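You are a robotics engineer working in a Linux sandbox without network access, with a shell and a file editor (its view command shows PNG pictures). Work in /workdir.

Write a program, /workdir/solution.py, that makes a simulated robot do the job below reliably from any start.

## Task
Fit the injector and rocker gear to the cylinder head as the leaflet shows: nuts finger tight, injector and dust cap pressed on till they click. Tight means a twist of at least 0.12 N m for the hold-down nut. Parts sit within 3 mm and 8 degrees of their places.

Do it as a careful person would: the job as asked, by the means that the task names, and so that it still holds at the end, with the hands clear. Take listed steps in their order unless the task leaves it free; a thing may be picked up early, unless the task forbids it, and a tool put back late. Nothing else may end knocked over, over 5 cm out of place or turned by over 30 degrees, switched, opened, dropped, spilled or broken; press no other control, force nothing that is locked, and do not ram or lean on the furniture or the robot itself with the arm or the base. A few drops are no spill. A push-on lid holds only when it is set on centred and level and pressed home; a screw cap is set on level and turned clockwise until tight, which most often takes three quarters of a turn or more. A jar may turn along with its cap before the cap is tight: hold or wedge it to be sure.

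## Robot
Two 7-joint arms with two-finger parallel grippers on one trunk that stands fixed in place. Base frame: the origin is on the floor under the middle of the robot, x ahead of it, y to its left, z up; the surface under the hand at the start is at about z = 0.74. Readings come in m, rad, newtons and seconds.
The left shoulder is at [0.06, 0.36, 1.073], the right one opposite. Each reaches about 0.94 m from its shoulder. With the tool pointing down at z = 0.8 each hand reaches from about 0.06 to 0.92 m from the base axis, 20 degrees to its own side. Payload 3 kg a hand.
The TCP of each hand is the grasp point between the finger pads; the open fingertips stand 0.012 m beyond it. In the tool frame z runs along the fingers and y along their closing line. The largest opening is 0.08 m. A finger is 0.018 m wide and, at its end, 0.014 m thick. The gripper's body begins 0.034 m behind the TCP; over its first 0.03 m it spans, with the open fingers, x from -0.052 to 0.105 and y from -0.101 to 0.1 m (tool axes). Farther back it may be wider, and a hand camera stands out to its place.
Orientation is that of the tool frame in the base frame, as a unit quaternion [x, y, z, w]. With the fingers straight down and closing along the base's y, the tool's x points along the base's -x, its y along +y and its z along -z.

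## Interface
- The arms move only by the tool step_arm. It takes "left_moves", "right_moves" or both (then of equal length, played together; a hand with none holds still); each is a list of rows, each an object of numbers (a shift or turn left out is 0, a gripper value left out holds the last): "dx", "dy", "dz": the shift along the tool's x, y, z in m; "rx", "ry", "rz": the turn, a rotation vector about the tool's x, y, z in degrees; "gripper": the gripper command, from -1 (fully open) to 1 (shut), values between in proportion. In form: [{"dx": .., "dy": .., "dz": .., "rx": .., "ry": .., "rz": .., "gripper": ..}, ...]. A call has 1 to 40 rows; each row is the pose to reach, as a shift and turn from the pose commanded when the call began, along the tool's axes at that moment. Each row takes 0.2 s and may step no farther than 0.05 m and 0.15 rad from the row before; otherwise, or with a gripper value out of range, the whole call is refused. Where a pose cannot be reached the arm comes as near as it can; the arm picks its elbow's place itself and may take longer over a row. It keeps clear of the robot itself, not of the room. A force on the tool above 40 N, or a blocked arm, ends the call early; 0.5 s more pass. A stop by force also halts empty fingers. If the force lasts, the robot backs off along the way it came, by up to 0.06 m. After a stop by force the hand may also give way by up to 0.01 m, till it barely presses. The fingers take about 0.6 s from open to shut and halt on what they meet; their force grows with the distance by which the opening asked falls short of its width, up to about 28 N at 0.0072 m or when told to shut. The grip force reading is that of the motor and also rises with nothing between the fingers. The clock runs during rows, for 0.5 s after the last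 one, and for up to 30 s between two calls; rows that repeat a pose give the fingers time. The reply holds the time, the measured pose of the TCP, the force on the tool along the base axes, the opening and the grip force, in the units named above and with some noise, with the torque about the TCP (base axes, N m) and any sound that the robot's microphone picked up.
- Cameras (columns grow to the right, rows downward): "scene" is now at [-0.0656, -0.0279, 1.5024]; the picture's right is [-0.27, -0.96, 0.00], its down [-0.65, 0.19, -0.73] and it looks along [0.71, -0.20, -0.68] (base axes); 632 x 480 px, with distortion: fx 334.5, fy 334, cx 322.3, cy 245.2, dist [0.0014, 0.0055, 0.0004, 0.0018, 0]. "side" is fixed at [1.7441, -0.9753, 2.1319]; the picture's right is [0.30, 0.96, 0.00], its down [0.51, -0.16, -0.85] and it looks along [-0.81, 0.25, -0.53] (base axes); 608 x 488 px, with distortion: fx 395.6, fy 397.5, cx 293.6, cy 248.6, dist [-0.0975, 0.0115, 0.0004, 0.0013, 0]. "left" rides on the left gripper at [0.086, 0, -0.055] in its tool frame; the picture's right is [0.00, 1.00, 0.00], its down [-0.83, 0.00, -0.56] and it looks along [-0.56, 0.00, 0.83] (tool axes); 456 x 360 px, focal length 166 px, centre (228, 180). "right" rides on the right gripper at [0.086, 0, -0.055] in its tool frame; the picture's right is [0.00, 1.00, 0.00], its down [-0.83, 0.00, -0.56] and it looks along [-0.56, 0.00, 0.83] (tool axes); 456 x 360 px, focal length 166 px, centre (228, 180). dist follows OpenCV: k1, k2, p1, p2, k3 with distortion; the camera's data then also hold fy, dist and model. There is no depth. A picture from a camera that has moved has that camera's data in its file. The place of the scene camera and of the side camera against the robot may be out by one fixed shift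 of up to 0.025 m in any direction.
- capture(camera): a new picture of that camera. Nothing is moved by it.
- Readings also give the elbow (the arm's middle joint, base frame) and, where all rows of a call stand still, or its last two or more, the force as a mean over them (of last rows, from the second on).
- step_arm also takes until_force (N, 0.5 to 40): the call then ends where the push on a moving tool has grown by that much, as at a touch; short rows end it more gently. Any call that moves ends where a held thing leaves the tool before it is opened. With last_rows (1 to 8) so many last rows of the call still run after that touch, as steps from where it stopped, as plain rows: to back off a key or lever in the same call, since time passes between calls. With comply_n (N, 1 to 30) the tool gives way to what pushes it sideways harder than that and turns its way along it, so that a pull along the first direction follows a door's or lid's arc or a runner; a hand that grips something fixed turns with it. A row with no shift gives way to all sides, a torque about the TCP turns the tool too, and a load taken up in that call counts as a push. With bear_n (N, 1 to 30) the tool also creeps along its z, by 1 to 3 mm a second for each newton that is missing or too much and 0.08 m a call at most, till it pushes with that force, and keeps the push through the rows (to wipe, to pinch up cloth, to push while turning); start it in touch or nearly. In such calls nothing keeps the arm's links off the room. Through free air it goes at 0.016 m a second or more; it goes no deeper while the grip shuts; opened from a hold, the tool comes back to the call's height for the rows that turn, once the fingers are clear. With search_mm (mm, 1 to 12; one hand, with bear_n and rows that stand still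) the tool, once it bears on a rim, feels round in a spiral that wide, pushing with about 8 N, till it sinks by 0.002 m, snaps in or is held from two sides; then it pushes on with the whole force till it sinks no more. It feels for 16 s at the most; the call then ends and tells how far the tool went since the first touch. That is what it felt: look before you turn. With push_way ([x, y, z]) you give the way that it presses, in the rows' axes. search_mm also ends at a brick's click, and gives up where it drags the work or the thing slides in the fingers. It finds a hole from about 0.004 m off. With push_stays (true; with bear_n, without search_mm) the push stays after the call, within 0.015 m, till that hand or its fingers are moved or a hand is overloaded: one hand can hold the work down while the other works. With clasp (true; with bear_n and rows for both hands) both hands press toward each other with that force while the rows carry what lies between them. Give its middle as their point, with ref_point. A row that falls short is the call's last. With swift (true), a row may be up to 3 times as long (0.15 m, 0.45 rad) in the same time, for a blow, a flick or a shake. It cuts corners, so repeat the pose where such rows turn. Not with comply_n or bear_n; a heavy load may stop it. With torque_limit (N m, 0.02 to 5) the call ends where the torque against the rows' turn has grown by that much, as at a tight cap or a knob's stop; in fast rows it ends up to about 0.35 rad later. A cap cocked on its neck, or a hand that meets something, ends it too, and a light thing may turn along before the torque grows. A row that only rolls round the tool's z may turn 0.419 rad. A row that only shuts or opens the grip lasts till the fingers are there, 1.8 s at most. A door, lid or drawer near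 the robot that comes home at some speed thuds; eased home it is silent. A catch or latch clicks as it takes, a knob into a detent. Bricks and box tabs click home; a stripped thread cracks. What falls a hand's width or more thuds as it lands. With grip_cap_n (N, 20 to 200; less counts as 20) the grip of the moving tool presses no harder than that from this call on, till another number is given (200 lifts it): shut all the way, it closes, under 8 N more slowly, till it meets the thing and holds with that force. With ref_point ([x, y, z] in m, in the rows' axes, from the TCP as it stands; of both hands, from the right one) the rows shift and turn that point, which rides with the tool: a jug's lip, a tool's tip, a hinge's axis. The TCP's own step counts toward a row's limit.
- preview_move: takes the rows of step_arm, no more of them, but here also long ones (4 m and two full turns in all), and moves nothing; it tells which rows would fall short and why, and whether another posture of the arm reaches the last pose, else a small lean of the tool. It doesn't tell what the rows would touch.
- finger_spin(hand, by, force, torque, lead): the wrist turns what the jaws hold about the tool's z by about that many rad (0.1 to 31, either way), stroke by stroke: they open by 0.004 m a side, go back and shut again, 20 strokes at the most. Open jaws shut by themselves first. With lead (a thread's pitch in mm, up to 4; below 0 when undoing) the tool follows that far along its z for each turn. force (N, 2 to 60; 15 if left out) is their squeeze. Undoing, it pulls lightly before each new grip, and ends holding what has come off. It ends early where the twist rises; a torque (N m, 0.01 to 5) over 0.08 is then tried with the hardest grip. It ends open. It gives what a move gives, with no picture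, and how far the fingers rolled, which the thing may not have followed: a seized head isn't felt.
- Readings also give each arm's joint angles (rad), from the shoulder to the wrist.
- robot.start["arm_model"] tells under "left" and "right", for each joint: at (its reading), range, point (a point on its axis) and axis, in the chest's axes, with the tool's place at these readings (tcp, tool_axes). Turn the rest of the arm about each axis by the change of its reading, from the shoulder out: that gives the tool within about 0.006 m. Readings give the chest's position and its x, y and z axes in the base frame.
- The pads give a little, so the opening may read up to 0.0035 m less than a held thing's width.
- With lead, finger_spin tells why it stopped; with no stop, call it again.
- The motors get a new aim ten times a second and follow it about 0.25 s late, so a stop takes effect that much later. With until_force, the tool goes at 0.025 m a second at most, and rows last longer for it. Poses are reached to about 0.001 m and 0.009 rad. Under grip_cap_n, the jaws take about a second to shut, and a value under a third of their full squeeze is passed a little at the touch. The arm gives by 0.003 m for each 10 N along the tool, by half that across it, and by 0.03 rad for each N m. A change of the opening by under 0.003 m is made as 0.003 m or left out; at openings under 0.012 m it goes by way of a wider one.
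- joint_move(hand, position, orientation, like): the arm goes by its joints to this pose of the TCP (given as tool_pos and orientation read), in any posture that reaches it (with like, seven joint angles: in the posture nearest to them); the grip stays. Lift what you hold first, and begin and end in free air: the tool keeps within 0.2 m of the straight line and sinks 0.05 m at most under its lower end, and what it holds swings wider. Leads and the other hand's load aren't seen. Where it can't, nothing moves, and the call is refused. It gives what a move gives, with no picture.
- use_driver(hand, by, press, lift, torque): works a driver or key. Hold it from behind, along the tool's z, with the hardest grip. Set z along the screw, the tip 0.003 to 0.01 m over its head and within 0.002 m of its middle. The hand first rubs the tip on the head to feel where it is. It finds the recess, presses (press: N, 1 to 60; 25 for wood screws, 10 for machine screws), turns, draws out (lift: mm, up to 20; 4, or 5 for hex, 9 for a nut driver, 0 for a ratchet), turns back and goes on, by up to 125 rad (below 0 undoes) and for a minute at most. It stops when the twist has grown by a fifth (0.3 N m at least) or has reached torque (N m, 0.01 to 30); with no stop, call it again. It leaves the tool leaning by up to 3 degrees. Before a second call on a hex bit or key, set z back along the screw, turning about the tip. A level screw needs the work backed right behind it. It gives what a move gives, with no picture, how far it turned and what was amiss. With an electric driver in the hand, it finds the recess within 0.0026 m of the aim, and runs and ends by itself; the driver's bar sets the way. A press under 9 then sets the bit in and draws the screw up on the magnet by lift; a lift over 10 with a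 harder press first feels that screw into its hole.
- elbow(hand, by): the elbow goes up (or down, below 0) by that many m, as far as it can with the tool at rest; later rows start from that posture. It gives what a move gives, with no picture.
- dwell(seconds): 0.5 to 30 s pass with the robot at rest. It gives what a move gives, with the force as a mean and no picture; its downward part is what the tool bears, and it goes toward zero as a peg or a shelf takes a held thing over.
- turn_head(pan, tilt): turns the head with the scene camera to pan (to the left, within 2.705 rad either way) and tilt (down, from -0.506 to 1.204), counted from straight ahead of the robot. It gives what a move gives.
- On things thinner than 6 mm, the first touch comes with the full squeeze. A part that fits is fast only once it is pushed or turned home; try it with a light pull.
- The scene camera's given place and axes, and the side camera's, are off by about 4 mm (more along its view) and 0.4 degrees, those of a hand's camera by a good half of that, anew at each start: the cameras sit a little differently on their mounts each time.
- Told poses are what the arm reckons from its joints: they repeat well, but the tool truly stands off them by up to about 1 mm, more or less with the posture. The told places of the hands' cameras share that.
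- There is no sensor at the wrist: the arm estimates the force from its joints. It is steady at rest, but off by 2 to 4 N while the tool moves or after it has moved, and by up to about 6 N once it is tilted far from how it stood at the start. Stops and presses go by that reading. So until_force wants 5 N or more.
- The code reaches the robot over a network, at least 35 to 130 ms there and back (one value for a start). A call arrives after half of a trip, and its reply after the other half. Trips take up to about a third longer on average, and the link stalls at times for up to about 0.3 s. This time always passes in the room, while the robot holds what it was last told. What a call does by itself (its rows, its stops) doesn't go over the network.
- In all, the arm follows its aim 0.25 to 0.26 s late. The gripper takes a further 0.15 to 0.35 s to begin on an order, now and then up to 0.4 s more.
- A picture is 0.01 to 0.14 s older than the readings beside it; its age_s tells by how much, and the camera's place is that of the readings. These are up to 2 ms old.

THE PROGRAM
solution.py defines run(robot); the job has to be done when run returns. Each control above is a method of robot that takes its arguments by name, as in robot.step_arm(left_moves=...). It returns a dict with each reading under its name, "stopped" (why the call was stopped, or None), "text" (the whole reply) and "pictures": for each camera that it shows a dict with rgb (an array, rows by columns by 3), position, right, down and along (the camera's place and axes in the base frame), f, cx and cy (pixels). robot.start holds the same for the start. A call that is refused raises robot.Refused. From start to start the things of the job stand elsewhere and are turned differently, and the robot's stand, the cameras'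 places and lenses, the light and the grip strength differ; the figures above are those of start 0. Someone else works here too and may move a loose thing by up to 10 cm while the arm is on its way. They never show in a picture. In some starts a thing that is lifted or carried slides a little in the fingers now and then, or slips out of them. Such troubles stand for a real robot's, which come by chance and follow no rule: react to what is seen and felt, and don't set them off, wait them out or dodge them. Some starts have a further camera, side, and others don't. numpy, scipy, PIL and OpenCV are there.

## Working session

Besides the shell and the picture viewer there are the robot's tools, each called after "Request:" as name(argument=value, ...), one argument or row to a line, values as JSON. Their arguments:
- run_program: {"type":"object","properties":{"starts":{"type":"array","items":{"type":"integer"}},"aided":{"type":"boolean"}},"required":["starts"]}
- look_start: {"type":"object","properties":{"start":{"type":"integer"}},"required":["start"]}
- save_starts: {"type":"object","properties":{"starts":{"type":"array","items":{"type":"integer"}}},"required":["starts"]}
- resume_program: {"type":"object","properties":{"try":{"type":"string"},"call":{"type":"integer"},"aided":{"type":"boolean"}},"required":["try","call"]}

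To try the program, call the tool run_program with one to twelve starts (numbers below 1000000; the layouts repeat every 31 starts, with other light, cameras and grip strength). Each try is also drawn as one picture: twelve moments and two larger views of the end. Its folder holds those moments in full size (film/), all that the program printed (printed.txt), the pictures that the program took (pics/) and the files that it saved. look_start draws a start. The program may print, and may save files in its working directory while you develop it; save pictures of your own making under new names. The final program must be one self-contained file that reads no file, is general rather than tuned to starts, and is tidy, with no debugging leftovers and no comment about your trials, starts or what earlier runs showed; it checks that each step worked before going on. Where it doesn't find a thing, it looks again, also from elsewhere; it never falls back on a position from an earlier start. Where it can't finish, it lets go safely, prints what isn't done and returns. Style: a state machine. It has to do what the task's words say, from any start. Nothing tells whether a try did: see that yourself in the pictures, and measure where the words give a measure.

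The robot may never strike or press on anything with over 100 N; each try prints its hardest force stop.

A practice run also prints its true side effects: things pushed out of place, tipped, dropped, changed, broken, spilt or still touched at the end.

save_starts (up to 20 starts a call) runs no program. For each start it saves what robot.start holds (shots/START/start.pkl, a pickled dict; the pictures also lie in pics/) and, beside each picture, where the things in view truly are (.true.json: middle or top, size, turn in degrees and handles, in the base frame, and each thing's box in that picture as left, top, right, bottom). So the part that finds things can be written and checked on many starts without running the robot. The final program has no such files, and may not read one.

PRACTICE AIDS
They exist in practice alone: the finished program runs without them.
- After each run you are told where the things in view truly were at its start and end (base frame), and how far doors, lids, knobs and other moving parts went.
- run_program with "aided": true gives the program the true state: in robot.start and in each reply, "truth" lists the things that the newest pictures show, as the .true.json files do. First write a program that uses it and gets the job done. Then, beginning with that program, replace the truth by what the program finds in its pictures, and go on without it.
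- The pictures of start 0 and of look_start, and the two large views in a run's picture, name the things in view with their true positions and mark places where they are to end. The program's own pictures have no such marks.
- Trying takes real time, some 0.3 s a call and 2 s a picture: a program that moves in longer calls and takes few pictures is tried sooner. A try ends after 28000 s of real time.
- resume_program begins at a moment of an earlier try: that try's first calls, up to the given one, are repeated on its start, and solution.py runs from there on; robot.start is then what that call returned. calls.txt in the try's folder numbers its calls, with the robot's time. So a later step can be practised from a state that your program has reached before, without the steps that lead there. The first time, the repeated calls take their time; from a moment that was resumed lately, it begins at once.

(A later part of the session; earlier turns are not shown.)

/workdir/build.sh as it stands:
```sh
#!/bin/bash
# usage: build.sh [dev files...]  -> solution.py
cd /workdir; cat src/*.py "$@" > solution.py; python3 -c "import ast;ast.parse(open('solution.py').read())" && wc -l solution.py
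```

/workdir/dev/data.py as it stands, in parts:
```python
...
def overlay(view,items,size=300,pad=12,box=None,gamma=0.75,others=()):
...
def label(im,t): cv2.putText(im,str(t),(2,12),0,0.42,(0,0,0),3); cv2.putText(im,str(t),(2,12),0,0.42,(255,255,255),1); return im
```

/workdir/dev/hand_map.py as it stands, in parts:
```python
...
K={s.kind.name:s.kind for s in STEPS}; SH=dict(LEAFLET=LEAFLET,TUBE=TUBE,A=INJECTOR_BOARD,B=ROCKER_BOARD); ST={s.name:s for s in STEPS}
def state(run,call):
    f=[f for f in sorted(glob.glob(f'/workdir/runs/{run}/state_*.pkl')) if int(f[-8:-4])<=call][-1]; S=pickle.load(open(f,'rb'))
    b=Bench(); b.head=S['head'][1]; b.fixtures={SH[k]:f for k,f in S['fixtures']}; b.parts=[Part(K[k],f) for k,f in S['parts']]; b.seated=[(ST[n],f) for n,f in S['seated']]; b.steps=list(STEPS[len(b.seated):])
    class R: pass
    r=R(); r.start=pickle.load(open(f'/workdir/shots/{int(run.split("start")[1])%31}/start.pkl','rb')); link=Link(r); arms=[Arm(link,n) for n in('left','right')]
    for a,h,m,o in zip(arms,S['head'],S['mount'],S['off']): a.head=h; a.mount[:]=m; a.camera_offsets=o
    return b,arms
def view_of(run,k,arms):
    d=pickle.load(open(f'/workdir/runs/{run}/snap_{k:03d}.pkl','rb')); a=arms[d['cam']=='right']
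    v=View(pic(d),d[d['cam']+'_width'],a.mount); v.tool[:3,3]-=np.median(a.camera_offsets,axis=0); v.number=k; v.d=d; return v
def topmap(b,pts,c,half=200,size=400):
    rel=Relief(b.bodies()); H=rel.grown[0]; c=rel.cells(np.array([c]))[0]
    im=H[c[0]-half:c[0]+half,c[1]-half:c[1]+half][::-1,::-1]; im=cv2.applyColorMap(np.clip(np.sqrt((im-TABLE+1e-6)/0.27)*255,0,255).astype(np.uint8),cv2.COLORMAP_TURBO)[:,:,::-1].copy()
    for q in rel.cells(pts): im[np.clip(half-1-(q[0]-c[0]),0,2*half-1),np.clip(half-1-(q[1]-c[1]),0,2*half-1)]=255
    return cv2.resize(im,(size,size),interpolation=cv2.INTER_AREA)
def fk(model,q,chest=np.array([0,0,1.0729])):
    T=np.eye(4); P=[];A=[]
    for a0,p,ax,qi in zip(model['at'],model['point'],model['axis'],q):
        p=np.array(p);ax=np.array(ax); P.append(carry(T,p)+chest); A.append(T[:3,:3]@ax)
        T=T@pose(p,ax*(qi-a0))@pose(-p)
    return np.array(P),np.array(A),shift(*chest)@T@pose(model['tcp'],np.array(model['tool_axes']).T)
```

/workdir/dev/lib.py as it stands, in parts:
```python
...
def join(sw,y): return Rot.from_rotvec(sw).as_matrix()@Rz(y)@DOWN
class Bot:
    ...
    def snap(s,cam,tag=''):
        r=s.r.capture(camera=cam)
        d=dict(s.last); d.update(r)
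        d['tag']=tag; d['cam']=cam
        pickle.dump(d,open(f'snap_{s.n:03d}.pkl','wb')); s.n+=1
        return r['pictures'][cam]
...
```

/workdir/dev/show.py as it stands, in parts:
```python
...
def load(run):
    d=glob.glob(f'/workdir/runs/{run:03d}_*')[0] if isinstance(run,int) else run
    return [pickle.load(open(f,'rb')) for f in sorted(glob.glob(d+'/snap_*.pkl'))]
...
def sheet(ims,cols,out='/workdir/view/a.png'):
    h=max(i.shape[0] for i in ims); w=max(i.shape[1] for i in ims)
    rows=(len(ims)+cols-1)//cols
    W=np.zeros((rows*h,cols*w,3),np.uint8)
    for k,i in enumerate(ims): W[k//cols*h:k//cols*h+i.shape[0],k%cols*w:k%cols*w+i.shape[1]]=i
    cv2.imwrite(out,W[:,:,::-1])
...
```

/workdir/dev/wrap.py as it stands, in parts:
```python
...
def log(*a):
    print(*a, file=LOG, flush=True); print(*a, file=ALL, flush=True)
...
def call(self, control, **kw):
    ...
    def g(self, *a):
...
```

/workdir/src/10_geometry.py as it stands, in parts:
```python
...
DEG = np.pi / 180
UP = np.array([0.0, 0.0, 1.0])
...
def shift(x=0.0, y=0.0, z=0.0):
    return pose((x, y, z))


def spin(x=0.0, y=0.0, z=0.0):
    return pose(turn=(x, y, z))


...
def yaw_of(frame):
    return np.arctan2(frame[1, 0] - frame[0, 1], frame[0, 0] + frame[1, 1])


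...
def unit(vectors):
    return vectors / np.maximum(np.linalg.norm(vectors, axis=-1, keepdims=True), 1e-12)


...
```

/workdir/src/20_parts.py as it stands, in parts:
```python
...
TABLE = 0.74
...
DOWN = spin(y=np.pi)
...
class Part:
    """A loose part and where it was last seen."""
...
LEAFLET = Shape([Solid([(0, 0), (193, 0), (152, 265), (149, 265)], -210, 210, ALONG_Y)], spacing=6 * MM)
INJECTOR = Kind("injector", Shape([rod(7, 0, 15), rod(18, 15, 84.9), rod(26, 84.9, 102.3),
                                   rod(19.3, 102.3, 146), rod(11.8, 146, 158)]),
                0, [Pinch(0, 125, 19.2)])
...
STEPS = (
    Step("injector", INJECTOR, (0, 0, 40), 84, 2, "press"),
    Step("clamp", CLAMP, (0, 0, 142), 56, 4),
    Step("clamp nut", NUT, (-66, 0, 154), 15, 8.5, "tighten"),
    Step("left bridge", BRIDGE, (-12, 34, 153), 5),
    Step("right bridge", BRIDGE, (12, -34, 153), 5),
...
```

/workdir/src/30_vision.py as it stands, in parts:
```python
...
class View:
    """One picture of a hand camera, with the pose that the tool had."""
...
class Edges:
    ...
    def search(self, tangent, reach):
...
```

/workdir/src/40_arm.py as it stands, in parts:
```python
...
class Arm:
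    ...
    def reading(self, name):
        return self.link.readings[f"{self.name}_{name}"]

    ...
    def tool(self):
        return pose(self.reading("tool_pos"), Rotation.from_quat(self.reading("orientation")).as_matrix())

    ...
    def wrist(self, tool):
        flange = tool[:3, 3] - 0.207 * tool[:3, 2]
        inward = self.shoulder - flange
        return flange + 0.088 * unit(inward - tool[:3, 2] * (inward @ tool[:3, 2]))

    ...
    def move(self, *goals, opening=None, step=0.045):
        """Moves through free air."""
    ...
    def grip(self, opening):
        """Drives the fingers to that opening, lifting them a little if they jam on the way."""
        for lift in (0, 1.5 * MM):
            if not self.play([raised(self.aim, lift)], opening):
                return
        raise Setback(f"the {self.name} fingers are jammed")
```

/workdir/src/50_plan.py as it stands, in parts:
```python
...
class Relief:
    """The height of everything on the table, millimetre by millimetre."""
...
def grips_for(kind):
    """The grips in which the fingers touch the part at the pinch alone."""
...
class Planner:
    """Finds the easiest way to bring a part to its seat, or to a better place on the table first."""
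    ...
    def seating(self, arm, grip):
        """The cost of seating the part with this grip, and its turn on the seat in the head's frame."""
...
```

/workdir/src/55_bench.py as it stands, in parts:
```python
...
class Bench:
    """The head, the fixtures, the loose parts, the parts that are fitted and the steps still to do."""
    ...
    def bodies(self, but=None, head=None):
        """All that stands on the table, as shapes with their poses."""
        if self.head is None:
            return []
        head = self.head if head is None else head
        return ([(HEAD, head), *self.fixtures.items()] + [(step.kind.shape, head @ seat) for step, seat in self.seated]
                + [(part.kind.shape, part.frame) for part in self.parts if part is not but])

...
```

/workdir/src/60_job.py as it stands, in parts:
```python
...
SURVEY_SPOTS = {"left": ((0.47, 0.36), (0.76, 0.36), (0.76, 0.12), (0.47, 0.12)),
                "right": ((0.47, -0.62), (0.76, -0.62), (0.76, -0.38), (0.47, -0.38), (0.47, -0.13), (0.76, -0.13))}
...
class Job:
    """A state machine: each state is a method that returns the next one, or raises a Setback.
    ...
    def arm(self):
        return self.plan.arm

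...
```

```bash
cd /workdir && cat > dev/t_swivel.py <<'E'
exec(open('/workdir/dev/hand_map.py').read())
import re
S=pickle.load(open('/workdir/shots/0/start.pkl','rb')); M=S['arm_model']
def swivel(h,q):
    P,A,T=fk(M[h],q); sh=P[1]; el=P[3]; wr=P[5]
    u=unit(wr-sh); up=unit(UP-u*(u@UP)); side=np.cross(up,u)*(1 if h=='left' else -1)
    e=el-sh; return np.arctan2(e@side,e@up)/DEG, np.linalg.norm(wr-sh), T
def rows(run):
    for l in open(f'/workdir/runs/{run}/all.txt'):
        m=re.search(r'#(\d+) t=([\d.]+) ([lr]) n=(\d+).*q=(\[.*\])',l)
        if m: yield int(m[1]),float(m[2]),{'l':'left','r':'right'}[m[3]],int(m[4]),np.array(eval(m[5]))
if __name__=='__main__':
    for h in M: print(h,{k:np.round(v,3).tolist() for k,v in M[h].items() if k in('range','point','axis')})
    for run in sys.argv[1:]:
        for h in ('left','right'):
            print(run,h,' '.join(f"{swivel(h,q)[0]:.0f}{'*' if q[1]<0 else ''}" for n,t,hh,k,q in rows(run) if hh==h and k>5)[:700])
E
python3 dev/t_swivel.py 018_start31 018_start34 018_start39
```

```text
left {'range': [[-2.862, 2.862], [-1.728, 1.728], [-2.862, 2.862], [0.105, 3.037], [-2.862, 2.862], [-0.576, 3.124], [-3.648, 2.077]], 'point': [[0.06, 0.36, 0.0], [0.06, 0.36, 0.0], [0.13, 0.342, 0.308], [0.205, 0.314, 0.289], [0.574, 0.18, 0.294], [0.574, 0.18, 0.294], [0.657, 0.15, 0.187]], 'axis': [[0.0, 0.0, -1.0], [0.254, 0.967, 0.0], [-0.22, 0.058, -0.974], [0.341, 0.94, -0.021], [-0.92, 0.339, 0.197], [0.346, 0.938, -0.0], [0.0, 0.0, 1.0]]}
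right {'range': [[-2.862, 2.862], [-1.728, 1.728], [-2.862, 2.862], [0.105, 3.037], [-2.862, 2.862], [-0.576, 3.124], [-3.648, 2.077]], 'point': [[0.06, -0.36, 0.0], [0.06, -0.36, 0.0], [-0.072, -0.366, 0.287], [0.002, -0.356, 0.321], [0.377, -0.313, 0.212], [0.377, -0.313, 0.212], [0.464, -0.304, 0.105]], 'axis': [[0.0, 0.0, 1.0], [-0.049, 0.999, 0.0], [-0.418, -0.021, 0.908], [-0.124, 0.992, -0.035], [0.876, 0.093, -0.474], [-0.106, 0.994, -0.0], [-0.0, -0.0, -1.0]]}
018_start31 left 3* -4 -1 -1* 29* 6 15 11 25 30 -17* -11* -4* -0* -1* 0* -15* 20 33 15 25 22 -8* 10 15 -6* 15*
018_start31 right 15* 5* -12 -7 7* -1* -0 -3 -1 0* -1 0 4* 0* 28 41 32 40 12 17 9 -13* 3 -14* -25* -39* -42* -76* -79* -62* -60* -67* -38* -77* -77* -80* -87* -81* -78* -80* -78* -78* -79* -76* -72* -70* -72* -71* -25* -23* -23* -38* -37* -82* -76* -79* -76* -79* -79* -73* -77* -81* -75* -76* -80* -73* -79* -79* -76* -77* -80* -74* -79* -79* -75* -76* -79* -73* -72* -74* -78* -79* -75* -71* -75* -79* -79* -75*
018_start34 left 1* -1 2 -2* 25* 5 12 5 19 24 -20* -17* 28 36 -31* 35 36 33 29 39 38 51 24 27 8 5 4 60 64 24 21 -2* 14 28 11 8 7 9 8 7 6 6 6 3 8 10*
018_start34 right 18* 6* -15 -10 10* 0* -5 -6 0 0 5 9 -2* 2* 2 -17* 17 21 29 10 13 33 29 28 -1* 0 -2 -0 -11 -22 -12 -7 -4 -16 -7 -0 4 -1 1 -0* 6 21 -11* -10*
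018_start39 left 3 6 -3* 19* 7 12 5 19 24 18 4 4 2 17 9 21* -10 1 -0 -3 -15 4 -2 -2 3 -1 6 9 3 1 2 3 3 -1* 24 33 16 11 -10* 11 17 -8* 6* 5 2 4* -5 -3 -0* 31* -3 -8 23* -27 -28 13* 66* 49* 48* 41* 49* 40* 57* 55* 56* 49* 91* 59* 57* 58* 52* 91* 81* 77* 75* 75* 90* 70* 67* 67* 63* 90* 58* 56* 57* 50* 90* 80* 77* 75* 74* 89* 69* 66* 65* 62* 91* 60* 58* 58* 53* 91* 82* 78* 76* 75* 90*
018_start39 right 24* 8* -22 -16 14* 2* -11 -12 -4 -2 2 7 3* 8* 4 5 -3 18* 2 12 8 -4 30* 12* -27 -22 19* 5* -16 -6 -5 40* 22* -35 -31 30* 10* -26 -13 -14 53* 41* 48* 45* 43* 21* -36 61* 53* 55* 53* 53* 31* 46* 47* 84* 84* 90* 90* 84* 82* 87* 73* 74* 69* 84* 83* 90* 79* 75* 72* 76* 60* 63* 67* 83* 83* 90* 88* 83* 82* 86* 71* 73* 71* 83* 83* 90* 90* 84* 81* 87* 72* 73* 69* 84* 84* 92* 81* 76* 73* 78* 62* 65* 68* 83* 83* 91* 88* 82* 82* 86* 71* 72* 71* 83* 84* 92* 88* 83* 81* 86* 71* 72* 68* 85* 83* 90* 79* 75* 73* 76* 60* 63* 66* 83* 83*
```

```bash
cd /workdir && cat > dev/show_fit.py <<'E'
# usage: show_fit.py run snap... : the snapshots with the logged fits drawn in
exec(open('/workdir/dev/hand_map.py').read())
run=sys.argv[1]; F=pickle.load(open(f'/workdir/runs/{run}/fits.pkl','rb')); ims=[]
size=int(os.environ.get('SIZE',300)); pad=int(os.environ.get('PAD',25))
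for k in map(int,sys.argv[2:]):
    d=pickle.load(open(f'/workdir/runs/{run}/snap_{k:03d}.pkl','rb'))
    fits=[f for f in F if k in f[1] and f[0]!='head']
    if not fits: ims.append(label(cv2.resize(pic(d)['rgb'][::-1,::-1],None,fx=size/456,fy=size/456).copy(),f'{k}')); continue
    name,nums,frame,cams=fits[-1]; tool,mount=cams[nums.index(k)]
    v=View(pic(d),d[d['cam']+'_width'],mount); v.tool=tool
    ims.append(label(overlay(v,[(K[name].shape,frame)],size=size,pad=pad),f'{k} {d["tag"]}'))
sheet(ims,int(os.environ.get('COLS',4)))
E
python3 dev/show_fit.py 018_start34 86 87 88 89; cat > /tmp/w.py <<'E'
exec(open('/workdir/dev/hand_map.py').read())
for run,c in (('018_start35',150),('018_start49',240)):
    b,arms=state(run,c); p=b.parts[0]; pl=Planner(arms,p,STEPS[0],Relief(b.bodies(p)))
    for a in arms:
        print(a.name,[(round(g.pitch/DEG),g.depth,round(pl.seating(a,g)[0],1)) for g in grips_for(INJECTOR) if abs(g.pitch)<0.1])
    best=pl.best(45); print(best.arm.name,best.cost,best.grip.pitch/DEG,best.grip.depth,best.to_seat,p.frame[:3,3],b.fixtures[LEAFLET][:3,3], yaw_of(b.fixtures[LEAFLET])/DEG)
E
python3 /tmp/w.py
```

```text
left [(-4, 0.0032, inf), (0, 0.0032, inf), (4, 0.0032, inf), (-4, 0.0012, inf), (0, 0.0012, inf), (4, 0.0012, inf), (-4, -0.001, inf), (0, -0.001, inf), (4, -0.001, inf)]
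right [(-4, 0.0032, np.float64(3.0)), (0, 0.0032, np.float64(0.0)), (4, 0.0032, np.float64(3.0)), (-4, 0.0012, np.float64(3.0)), (0, 0.0012, np.float64(0.0)), (4, 0.0012, np.float64(3.0)), (-4, -0.001, inf), (0, -0.001, inf), (4, -0.001, inf)]
left 5.167847244892431 0.0 0.0032 False [0.71 0.19 0.75] [0.88 0.18 0.74] -0.11116512298152662
left [(-4, 0.0032, inf), (0, 0.0032, inf), (4, 0.0032, inf), (-4, 0.0012, inf), (0, 0.0012, inf), (4, 0.0012, inf), (-4, -0.001, inf), (0, -0.001, inf), (4, -0.001, inf)]
right [(-4, 0.0032, np.float64(3.0)), (0, 0.0032, np.float64(0.0)), (4, 0.0032, np.float64(3.0)), (-4, 0.0012, np.float64(3.0)), (0, 0.0012, np.float64(0.0)), (4, 0.0012, np.float64(3.0)), (-4, -0.001, inf), (0, -0.001, inf), (4, -0.001, inf)]
right 10.067714108608211 -24.0 0.0032 False [0.72 0.2  0.75] [0.88 0.24 0.74] -1.8288748638152494
```

View /workdir/view/a.png

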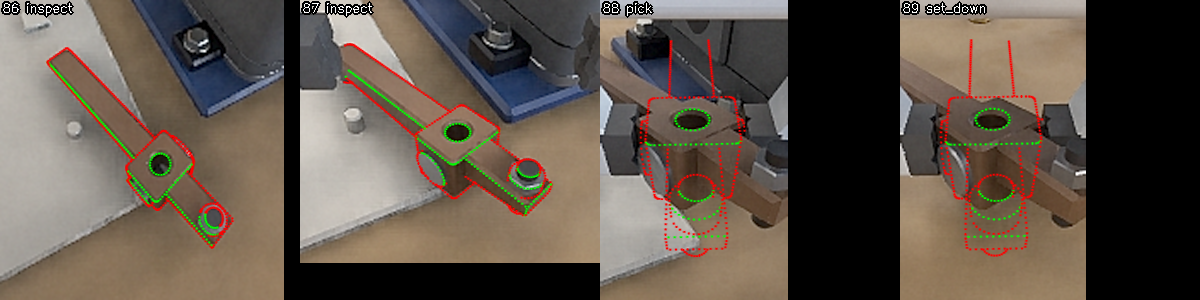

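```bash
cd /workdir && cat > dev/probe.py <<'E'

def run(robot):
    job = Job(robot); JOB[0] = job; arm = job.arms[1]
    def sw():
        line = unit(arm.wrist(arm.tool) - arm.shoulder); out = np.array(arm.reading('elbow')) - arm.shoulder; out -= line * (out @ line)
        return np.arccos(np.clip(out[2] / np.linalg.norm(out) / np.sqrt(1 - line[2] ** 2), -1, 1)) / DEG
    def tell(tag): log(tag, f"t={job.link.readings['time']:.1f} sw={sw():.0f} q={arm.reading('joint angles')} off={(arm.tool[:3,3]-arm.aim[:3,3])*1000}")
    def lap():
        for x, y in SURVEY_SPOTS['right']:
            arm.move(shift(x, y, TABLE + 0.33) @ spin(z=0.6) @ DOWN)
        arm.move(shift(0.45, -0.1, TABLE + 0.33) @ spin(z=-1) @ DOWN, arm.rest)
    for k in range(4):
        lap(); tell('lap')
    arm.move(shift(0.76, -0.3, TABLE + 0.33) @ DOWN); tell('far')
    job.link.call('elbow', hand='right', by=0.4); tell('elbow')
    job.link.call('elbow', hand='right', by=-0.12); tell('elbow down')
    arm.move(arm.rest); tell('rest')
    arm.move(shift(0.76, -0.3, TABLE + 0.33) @ DOWN); tell('far')
    job.link.call('elbow', hand='right', by=0.4); tell('elbow')
    arm.move(arm.rest); tell('rest')
    job.link.call('elbow', hand='right', by=0.4); tell('elbow')
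    arm.move(shift(0.76, -0.3, TABLE + 0.33) @ DOWN); tell('far')
    job.link.call('elbow', hand='right', by=0.4); tell('elbow')
    arm.move(shift(0.8, -0.5, TABLE + 0.33) @ spin(y=-0.6) @ DOWN); tell('lean')
    job.link.call('elbow', hand='right', by=0.4); tell('elbow')
    arm.move(shift(0.5, -0.5, TABLE + 0.25) @ spin(x=-0.8) @ DOWN); tell('lean x')
    job.link.call('elbow', hand='right', by=0.4); tell('elbow')
    arm.move(arm.rest); tell('rest')
    job.link.call('joint_move', hand='right', position=arm.rest[:3,3].tolist(), orientation=[0,1,0,0], like=[-0.5,-0.5,0,2.5,0,1,0]); tell('joint')
E
./build.sh dev/wrap.py dev/probe.py
```

```text
1827 solution.py
```

Request:
run_program(
  starts=[8],
)

```text
start 8: the program ran to its end; ended at 121 s after 50 calls; force stops 0; side effects: none; picture: runs/019_start8/film.png
truly, at the start (base frame, m): injector clamp middle [0.524, 0.3, 0.751], turned 72.0 degrees; valve bridge middle [0.663, -0.181, 0.755], turned -16.0 degrees; long rocker arm middle [0.48, 0.067, 0.754], turned -156.0 degrees; valve bridge middle [0.788, -0.228, 0.747], turned 35.0 degrees; short rocker arm middle [0.497, -0.278, 0.763], turned 92.0 degrees; rocker pedestal middle [0.49, -0.134, 0.768], turned 153.0 degrees; new injector middle [0.69, 0.345, 0.831], turned -90.0 degrees; dust cap middle [0.591, 0.451, 0.748], turned 35.0 degrees; hold-down nut middle [0.668, 0.435, 0.747], turned -1.0 degrees; hold-down nut middle [0.499, 0.407, 0.747], turned 139.0 degrees; hold-down nut middle [0.408, 0.108, 0.747], turned -43.0 degrees; head kit board middle [0.578, -0.261, 0.749], turned -105.0 degrees
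truly, at the end (base frame, m): injector clamp middle [0.524, 0.3, 0.751], turned 72.0 degrees; valve bridge middle [0.663, -0.181, 0.755], turned -16.0 degrees; long rocker arm middle [0.48, 0.067, 0.754], turned -156.0 degrees; valve bridge middle [0.788, -0.228, 0.747], turned 35.0 degrees; short rocker arm middle [0.497, -0.278, 0.763], turned 92.0 degrees; rocker pedestal middle [0.49, -0.134, 0.768], turned 153.0 degrees; new injector middle [0.69, 0.345, 0.831], turned -90.0 degrees; dust cap middle [0.591, 0.451, 0.748], turned 35.0 degrees; hold-down nut middle [0.668, 0.435, 0.747], turned -1.0 degrees; hold-down nut middle [0.499, 0.407, 0.747], turned 139.0 degrees; hold-down nut middle [0.408, 0.108, 0.747], turned -43.0 degrees
```

```bash
cd /workdir && cut -c1-330 runs/019_start8/log.txt
```

```text
lap t=23.5 sw=48 q=[0.522, -1.009, -0.724, 2.489, -0.595, 1.534, 0.112] off=[ 0.3  0.9 -0.1]
lap t=44.8 sw=83 q=[0.997, -1.442, -0.836, 2.426, -0.895, 1.918, 0.452] off=[ 0.9  0.6 -0.1]
lap t=64.8 sw=84 q=[1.009, -1.464, -0.836, 2.429, -0.909, 1.927, 0.464] off=[ 1.3  0.8 -1.3]
lap t=84.5 sw=83 q=[0.995, -1.449, -0.838, 2.433, -0.899, 1.915, 0.457] off=[ 1.   0.9 -1.6]
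far t=88.0 sw=70 q=[2.402, -1.086, -1.644, 1.302, -1.082, 1.627, 0.562] off=[ 0.9 -1.2  0.6]
  #36 t=90 elbow r n=0 {'by': 0.4} pos=[ 760.9 -301.3 1070.2] F=[1.3, 0.9, 1.5] w=80.0 g=0.0  
elbow t=89.8 sw=24 q=[2.731, -0.593, -2.464, 1.358, -0.363, 1.314, 0.274] off=[ 0.9 -1.3  0.2]
  #37 t=92 elbow r n=0 {'by': -0.12} pos=[ 760.9 -301.9 1070.4] F=[1.5, 1.6, 1.5] w=80.0 g=0.1  
elbow down t=91.8 sw=83 q=[2.409, -1.246, -1.463, 1.288, -1.279, 1.754, 0.602] off=[ 0.9 -1.9  0.4]
rest t=95.3 sw=84 q=[1.007, -1.464, -0.838, 2.429, -0.906, 1.932, 0.464] off=[ 0.1  0.3 -2.1]
far t=98.1 sw=71 q=[2.41, -1.096, -1.635, 1.29, -1.091, 1.644, 0.564] off=[ 0.5 -0.1  0.8]
  #40 t=100 elbow r n=0 {'by': 0.4} pos=[ 760.9 -299.7 1070.9] F=[1.4, -1.3, -0.4] w=80.0 g=0.0  
elbow t=99.9 sw=25 q=[2.721, -0.6, -2.442, 1.354, -0.379, 1.321, 0.286] off=[0.9 0.3 0.9]
rest t=102.8 sw=30 q=[1.953, 0.834, -2.604, 2.52, 0.405, 1.396, -0.885] off=[ 0.   0.4 -2. ]
  #42 t=104 elbow r n=0 {'by': 0.4} pos=[ 360.1 -519.9 1138.5] F=[0.8, 1.0, -0.4] w=80.0 g=0.0  
elbow t=103.9 sw=19 q=[2.18, 0.754, -2.768, 2.527, 0.264, 1.344, -0.744] off=[ 0.1  0.1 -1.5]
far t=106.8 sw=38 q=[2.564, -0.719, -2.168, 1.333, -0.581, 1.388, 0.382] off=[0.8 0.2 0.6]
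  #44 t=108 elbow r n=0 {'by': 0.4} pos=[ 761.1 -299.4 1070.7] F=[1.6, -0.7, 0.2] w=80.0 g=0.0  
elbow t=108.0 sw=23 q=[2.747, -0.59, -2.48, 1.354, -0.354, 1.314, 0.272] off=[1.1 0.6 0.7]
lean t=109.6 sw=28 q=[2.194, -0.574, -2.281, 1.721, -0.553, 0.475, 0.122] off=[ 0.4  0.5 -0.3]
  #46 t=111 elbow r n=0 {'by': 0.4} pos=[ 800.7 -499.4 1069.3] F=[0.4, 1.5, -0.9] w=80.0 g=0.0  
elbow t=110.8 sw=14 q=[2.466, -0.456, -2.606, 1.744, -0.185, 0.415, -0.106] off=[ 0.7  0.6 -0.7]
lean x t=113.2 sw=5 q=[2.262, 0.157, -2.351, 2.513, -0.93, 0.902, 0.571] off=[ 0.8  1.3 -1. ]
  #48 t=114 elbow r n=0 {'by': 0.4} pos=[ 500.8 -498.9  989. ] F=[1.8, -0.7, -0.2] w=80.0 g=0.1  
elbow t=114.0 sw=5 q=[2.262, 0.157, -2.351, 2.512, -0.927, 0.904, 0.567] off=[ 0.8  1.1 -1. ]
rest t=116.0 sw=22 q=[2.108, 0.78, -2.717, 2.529, 0.316, 1.354, -0.798] off=[ 0.6  0.4 -1.2]
  #50 t=121 joint_ r n=0 {'position': [0.36, -0.52, 1.1400000000000001], 'orientation': [0, 1, 0, 0], 'like': [-0.5, -0.5, 0, 2.5, 0, 1, 0]} pos=[ 360.6 -519.5 1139.5] F=[0.2, 0.7, 1.3] w=80.0 g=0.0  
joint t=121.3 sw=10 q=[-0.225, -0.716, -0.209, 2.534, -0.145, 1.314, -0.347] off=[ 0.6  0.5 -0.5]
```

```bash
cd /workdir && grep -c "== pick" runs/018*/log.txt | tr '\n' ' '; echo; grep -h -e "SLID" -e "left the tool" -e "thud" runs/018*/log.txt /dev/null -H | cut -c10-200 | head -20; grep -h "EXC" runs/018_start4[2-7]/log.txt -H | cut -c10-150; grep -h "^  check" runs/018*/log.txt | awk '{for(i=1;i<=NF;i++) if($i=="sup") printf "%s:%s ", $2, $(i+1)}'; echo; grep -c search_mm runs/018*/log.txt | tr '\n' ' '
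```

```text
runs/018_start31/log.txt:5 runs/018_start34/log.txt:13 runs/018_start35/log.txt:1 runs/018_start38/log.txt:5 runs/018_start39/log.txt:6 runs/018_start40/log.txt:6 runs/018_start42/log.txt:2 runs/018_start43/log.txt:2 runs/018_start44/log.txt:0 runs/018_start46/log.txt:5 runs/018_start47/log.txt:3 runs/018_start49/log.txt:1 
start31/log.txt:  see_held bridge v[90] sup 0.47 SLID change [-0.1 -0.2  0.8][-0.1  1.5  0. ] err [ 0.5 -0.   1.9] true tilt 1 yaw 90.0
start34/log.txt:  see_held nut v[57] sup 0.73 SLID change [-1.5  0.   1.4][-0.1  1.4  0. ] err [-2.3 -0.2  0.6] true tilt 0 yaw -151.0
start34/log.txt:  see_held pedestal v[78] sup 0.47 SLID change [ 0.7 -0.4 -1.6][ 0.5 -1.1 -0.4] err [ 0.8 -0.8 -1.3] true tilt 6 yaw -176.0
start34/log.txt:  see_held long rocker v[88] sup 0.18 SLID change [-1.4 -0.2  2.1][0.5 8.  1.5] err [ 2.6 17.4  6.9] true tilt 6 yaw -79.0
start34/log.txt:  see_held dust cap v[119] sup 0.69 SLID change [ 0.9 -0.  -1.2][-0.2  0.9  0. ] err [-0.5 -1.3 -1.5] true tilt 0 yaw 53.0
start38/log.txt:  see_held clamp v[80] sup 0.60 SLID change [ 3.3  0.5 -0.1][-0.9  0.2  0.2] err [-0.3 -1.   0.3] true tilt 0 yaw -28.0
start39/log.txt:  see_held nut v[56] sup 0.60 SLID change [ 1.7  0.1 -0.6][ 0.2 -3.1  0. ] err [-0.2 -1.6 -1.3] true tilt 0 yaw -43.0
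start39/log.txt:  see_held nut v[57] sup 0.55 SLID change [-1.6  0.2  1.1][0.  2.9 0.1] err [-0.9 -0.9 -0.3] true tilt 3 yaw 30.0
start39/log.txt:  see_held pedestal v[74] sup 0.41 SLID change [ 1.3  0.5 -3. ][-0.5 -1.9  0.6] err [-0.2  0.2 -1.9] true tilt 7 yaw 153.0
start40/log.txt:  see_held bridge v[72] sup 0.27 SLID change [-0.9 -0.8 -2.4][ 0.3  4.7 -1.1] err [ 1.9  0.2 -1.4] true tilt 1 yaw -90.0
start43/log.txt:  see_held clamp v[74] sup 0.56 SLID change [ 1.7  0.3 -1.1][ 0.6 -0.4 -0.3] err [ 0.   1.9 -2.9] true tilt 0 yaw -8.0
start47/log.txt:  see_held nut v[55] sup 0.66 SLID change [-1.6  0.   1.7][ 0.1 -0.1 -0.1] err [-1.2 -0.3  1.1] true tilt 0 yaw -31.0
start43/log.txt:  EXC Setback('the nut does not lie as it did')
start46/log.txt:  EXC Setback('the pedestal does not lie as it did')
injector:0.45 clamp:0.56 nut:0.45 bridge:0.54 injector:0.60 clamp:0.56 nut:0.64 bridge:0.64 bridge:0.61 pedestal:0.63 long:0.67 short:0.61 nut:0.70 nut:0.69 dust:0.76 injector:0.49 clamp:0.60 nut:0.62 bridge:0.51 injector:0.44 clamp:0.35 nut:0.50 bridge:0.48 bridge:0.57 pedestal:0.46 injector:0.48 clamp:0.54 nut:0.47 bridge:0.57 bridge:0.41 pedestal:0.57 injector:0.55 clamp:0.59 injector:0.44 clamp:0.44 injector:0.51 clamp:0.50 nut:0.54 bridge:0.58 bridge:0.47 injector:0.52 clamp:0.60 
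runs/018_start31/log.txt:0 runs/018_start34/log.txt:1 runs/018_start35/log.txt:0 runs/018_start38/log.txt:1 runs/018_start39/log.txt:0 runs/018_start40/log.txt:0 runs/018_start42/log.txt:0 runs/018_start43/log.txt:0 runs/018_start44/log.txt:0 runs/018_start46/log.txt:0 runs/018_start47/log.txt:1 runs/018_start49/log.txt:0 
```

```bash
cd /workdir && grep -A14 "pick \[pedestal" runs/014_start7/all.txt | sed 's/ q=.*//' | cut -c1-250 | head -24; grep -A22 "pick \[right bridge" runs/014_start7/all.txt | sed 's/ q=.*//' | grep -v see_head| cut -c1-220 | head -24
```

```text
== pick [pedestal] #460 t=986 cpu=81 pic 89
  #461 t=987 step_a r n=1  pos=[ 796.9 -206.8  811.8] F=[-1.6, -2.0, 0.7] w=61.5  stops so far: 1, the hardest at 40 N
  #462 t=988 step_a r n=1  pos=[ 797.1 -205.6  811.6] F=[-0.2, -1.7, -0.3] w=61.5  stops so far: 1, the hardest at 40 N
  #463 t=988 step_a r n=1  pos=[ 797.1 -205.6  811.7] F=[-1.2, -2.4, 0.0] w=61.5  stops so far: 1, the hardest at 40 N
  #464 t=990 step_a r n=6 {'until_force': 12} pos=[ 796.3 -206.7  784.2] F=[-0.1, -0.9, 0.8] w=61.5  stops so far: 1, the hardest at 40 N
  #465 t=991 step_a r n=1  pos=[ 797.9 -205.8  785.1] F=[-1.4, -3.0, 0.5] w=61.5  stops so far: 1, the hardest at 40 N
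  #466 t=992 step_a r n=1  pos=[ 796.3 -205.9  784.6] F=[-1.3, -2.5, 0.0] w=61.5  stops so far: 1, the hardest at 40 N
  #467 t=992 step_a r n=1  pos=[ 796.5 -206.9  784.6] F=[-1.1, -1.8, 0.4] w=61.5  stops so far: 1, the hardest at 40 N
  #468 t=994 step_a r n=1  pos=[ 797.  -206.8  784.9] F=[-0.4, -2.0, 0.1] w=32.9  stops so far: 1, the hardest at 40 N
  #469 t=996 step_a r n=3  pos=[ 796.7 -206.4  814.2] F=[-1.0, -1.6, -3.7] w=33.0  stops so far: 1, the hardest at 40 N
  dwell ['stops so far: 1, the hardest at 40 N']
  see_held pedestal v[89] sup 0.36 moved [ 1.  -0.5  0.1][ 0.1 -4.   1.1] at [ 797.5 -165.6  767.1] lean 4 err [ 0.6 -2.   6.5] true tilt 11 yaw 89.0
== align [pedestal] #471 t=997 cpu=81 pic 90
  #472 t=1002 step_a r n=20  pos=[ 757.2 -134.5 1038.7] F=[1.8, 3.4, 0.7] w=33.8  stops so far: 1, the hardest at 40 N
  #473 t=1003 step_a r n=1  pos=[ 756.2 -137.7 1034.4] F=[0.4, 3.4, -0.9] w=34.4  stops so far: 1, the hardest at 40 N
== pick [right bridge] #305 t=771 cpu=74 pic 68
  #306 t=772 step_a r n=1  pos=[ 885.7 -417.1  782.4] F=[-0.9, -1.9, -0.3] w=32.7  stops so far: 1, the hardest at 40 N
  #307 t=772 step_a r n=1  pos=[ 886.  -416.3  783.3] F=[-0.6, -2.0, -0.5] w=32.7  stops so far: 1, the hardest at 40 N
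  #308 t=773 step_a r n=1  pos=[ 884.8 -415.6  783.6] F=[-0.3, -2.2, 0.4] w=32.7  stops so far: 1, the hardest at 40 N
  #309 t=775 step_a r n=6 {'until_force': 12} pos=[ 885.3 -416.6  755.7] F=[0.8, -1.8, 0.6] w=32.7  stops so far: 1, the hardest at 40 N
  #310 t=776 step_a r n=1  pos=[ 885.1 -416.6  756.8] F=[0.4, -1.4, 0.4] w=32.7  stops so far: 1, the hardest at 40 N
  #311 t=777 step_a r n=1  pos=[ 886.3 -416.7  756.9] F=[0.1, -2.5, -0.4] w=32.7  stops so far: 1, the hardest at 40 N
  #312 t=778 step_a r n=1  pos=[ 884.8 -416.6  756. ] F=[-0.7, -2.2, 0.7] w=32.7  stops so far: 1, the hardest at 40 N
  #313 t=778 step_a r n=1  pos=[ 884.6 -416.5  756.5] F=[-1.0, -1.5, 1.5] w=14.7  stops so far: 1, the hardest at 40 N
  #314 t=780 step_a r n=3  pos=[ 884.8 -416.4  786.7] F=[-0.3, -1.4, 0.3] w=14.7  stops so far: 1, the hardest at 40 N
  dwell ['stops so far: 1, the hardest at 40 N']
  see_held bridge v[68] sup 0.52 moved [0.1 0.3 0.1][ 0.  -0.6  0.2] at [ 894.3 -404.9  770.5] lean 1 err [ 0.3 -0.9 -0.4] true tilt 1 yaw 139.0
== align [right bridge] #316 t=781 cpu=74 pic 69
  #317 t=786 step_a r n=20  pos=[ 713.3 -205.1  929.1] F=[-0.8, -1.9, -1.3] w=14.7  stops so far: 1, the hardest at 40 N
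  #318 t=788 step_a r n=7  pos=[ 666.2 -144.   921.9] F=[0.2, -1.3, -0.2] w=14.7  stops so far: 1, the hardest at 40 N
  dwell ['stops so far: 1, the hardest at 40 N']
  see_held bridge v[69] sup 0.37 moved [-0.6  0.  -0.1][ 0.  -1.2  0. ] at [ 650.8 -144.   906.5] lean 1 err [-0.1 -0.   2.6] true tilt 5 yaw -90.0
  #321 t=790 step_a r n=1  pos=[ 666.5 -144.5  917.6] F=[-1.3, -1.3, -0.6] w=14.7  stops so far: 1, the hardest at 40 N
  #322 t=790 step_a r n=1  pos=[ 666.6 -144.8  917.1] F=[-0.8, -1.0, -1.4] w=14.7  stops so far: 1, the hardest at 40 N
  #323 t=791 step_a r n=1  pos=[ 666.6 -143.9  916.3] F=[-2.9, -1.2, -1.8] w=14.7  stops so far: 1, the hardest at 40 N
  dwell ['stops so far: 1, the hardest at 40 N']
  see_held bridge v[70] sup 0.34 moved [-0.3  0.2 -0.1][ 0.   0.5 -0.7] at [ 651.1 -144.3  900.5] lean 0 err [-0.9 -0.3  2.6] true tilt 6 yaw -90.0
```

```bash
cd /workdir && cat > /tmp/v.py <<'E'
exec(open('/workdir/dev/hand_map.py').read())
L=pickle.load(open('/workdir/dev/layouts.pkl','rb')); ims=[]
for s in (1,2,6,10,14,17,22,26):
    head,fx,P=L[s]; b=Bench(); b.head=head; b.fixtures={SH[n]:f for n,f in fx}; b.parts=[Part(K[n],f) for n,f in P]
    ims.append(label(topmap(b,np.array([head[:3,3]]),head[:3,3]+(0.03,0,0),300,330),f'{s} head {head[0,3]:.2f} {head[1,3]:.2f}'))
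sheet(ims,4)
E
python3 /tmp/v.py
```

```text
(no output)
```

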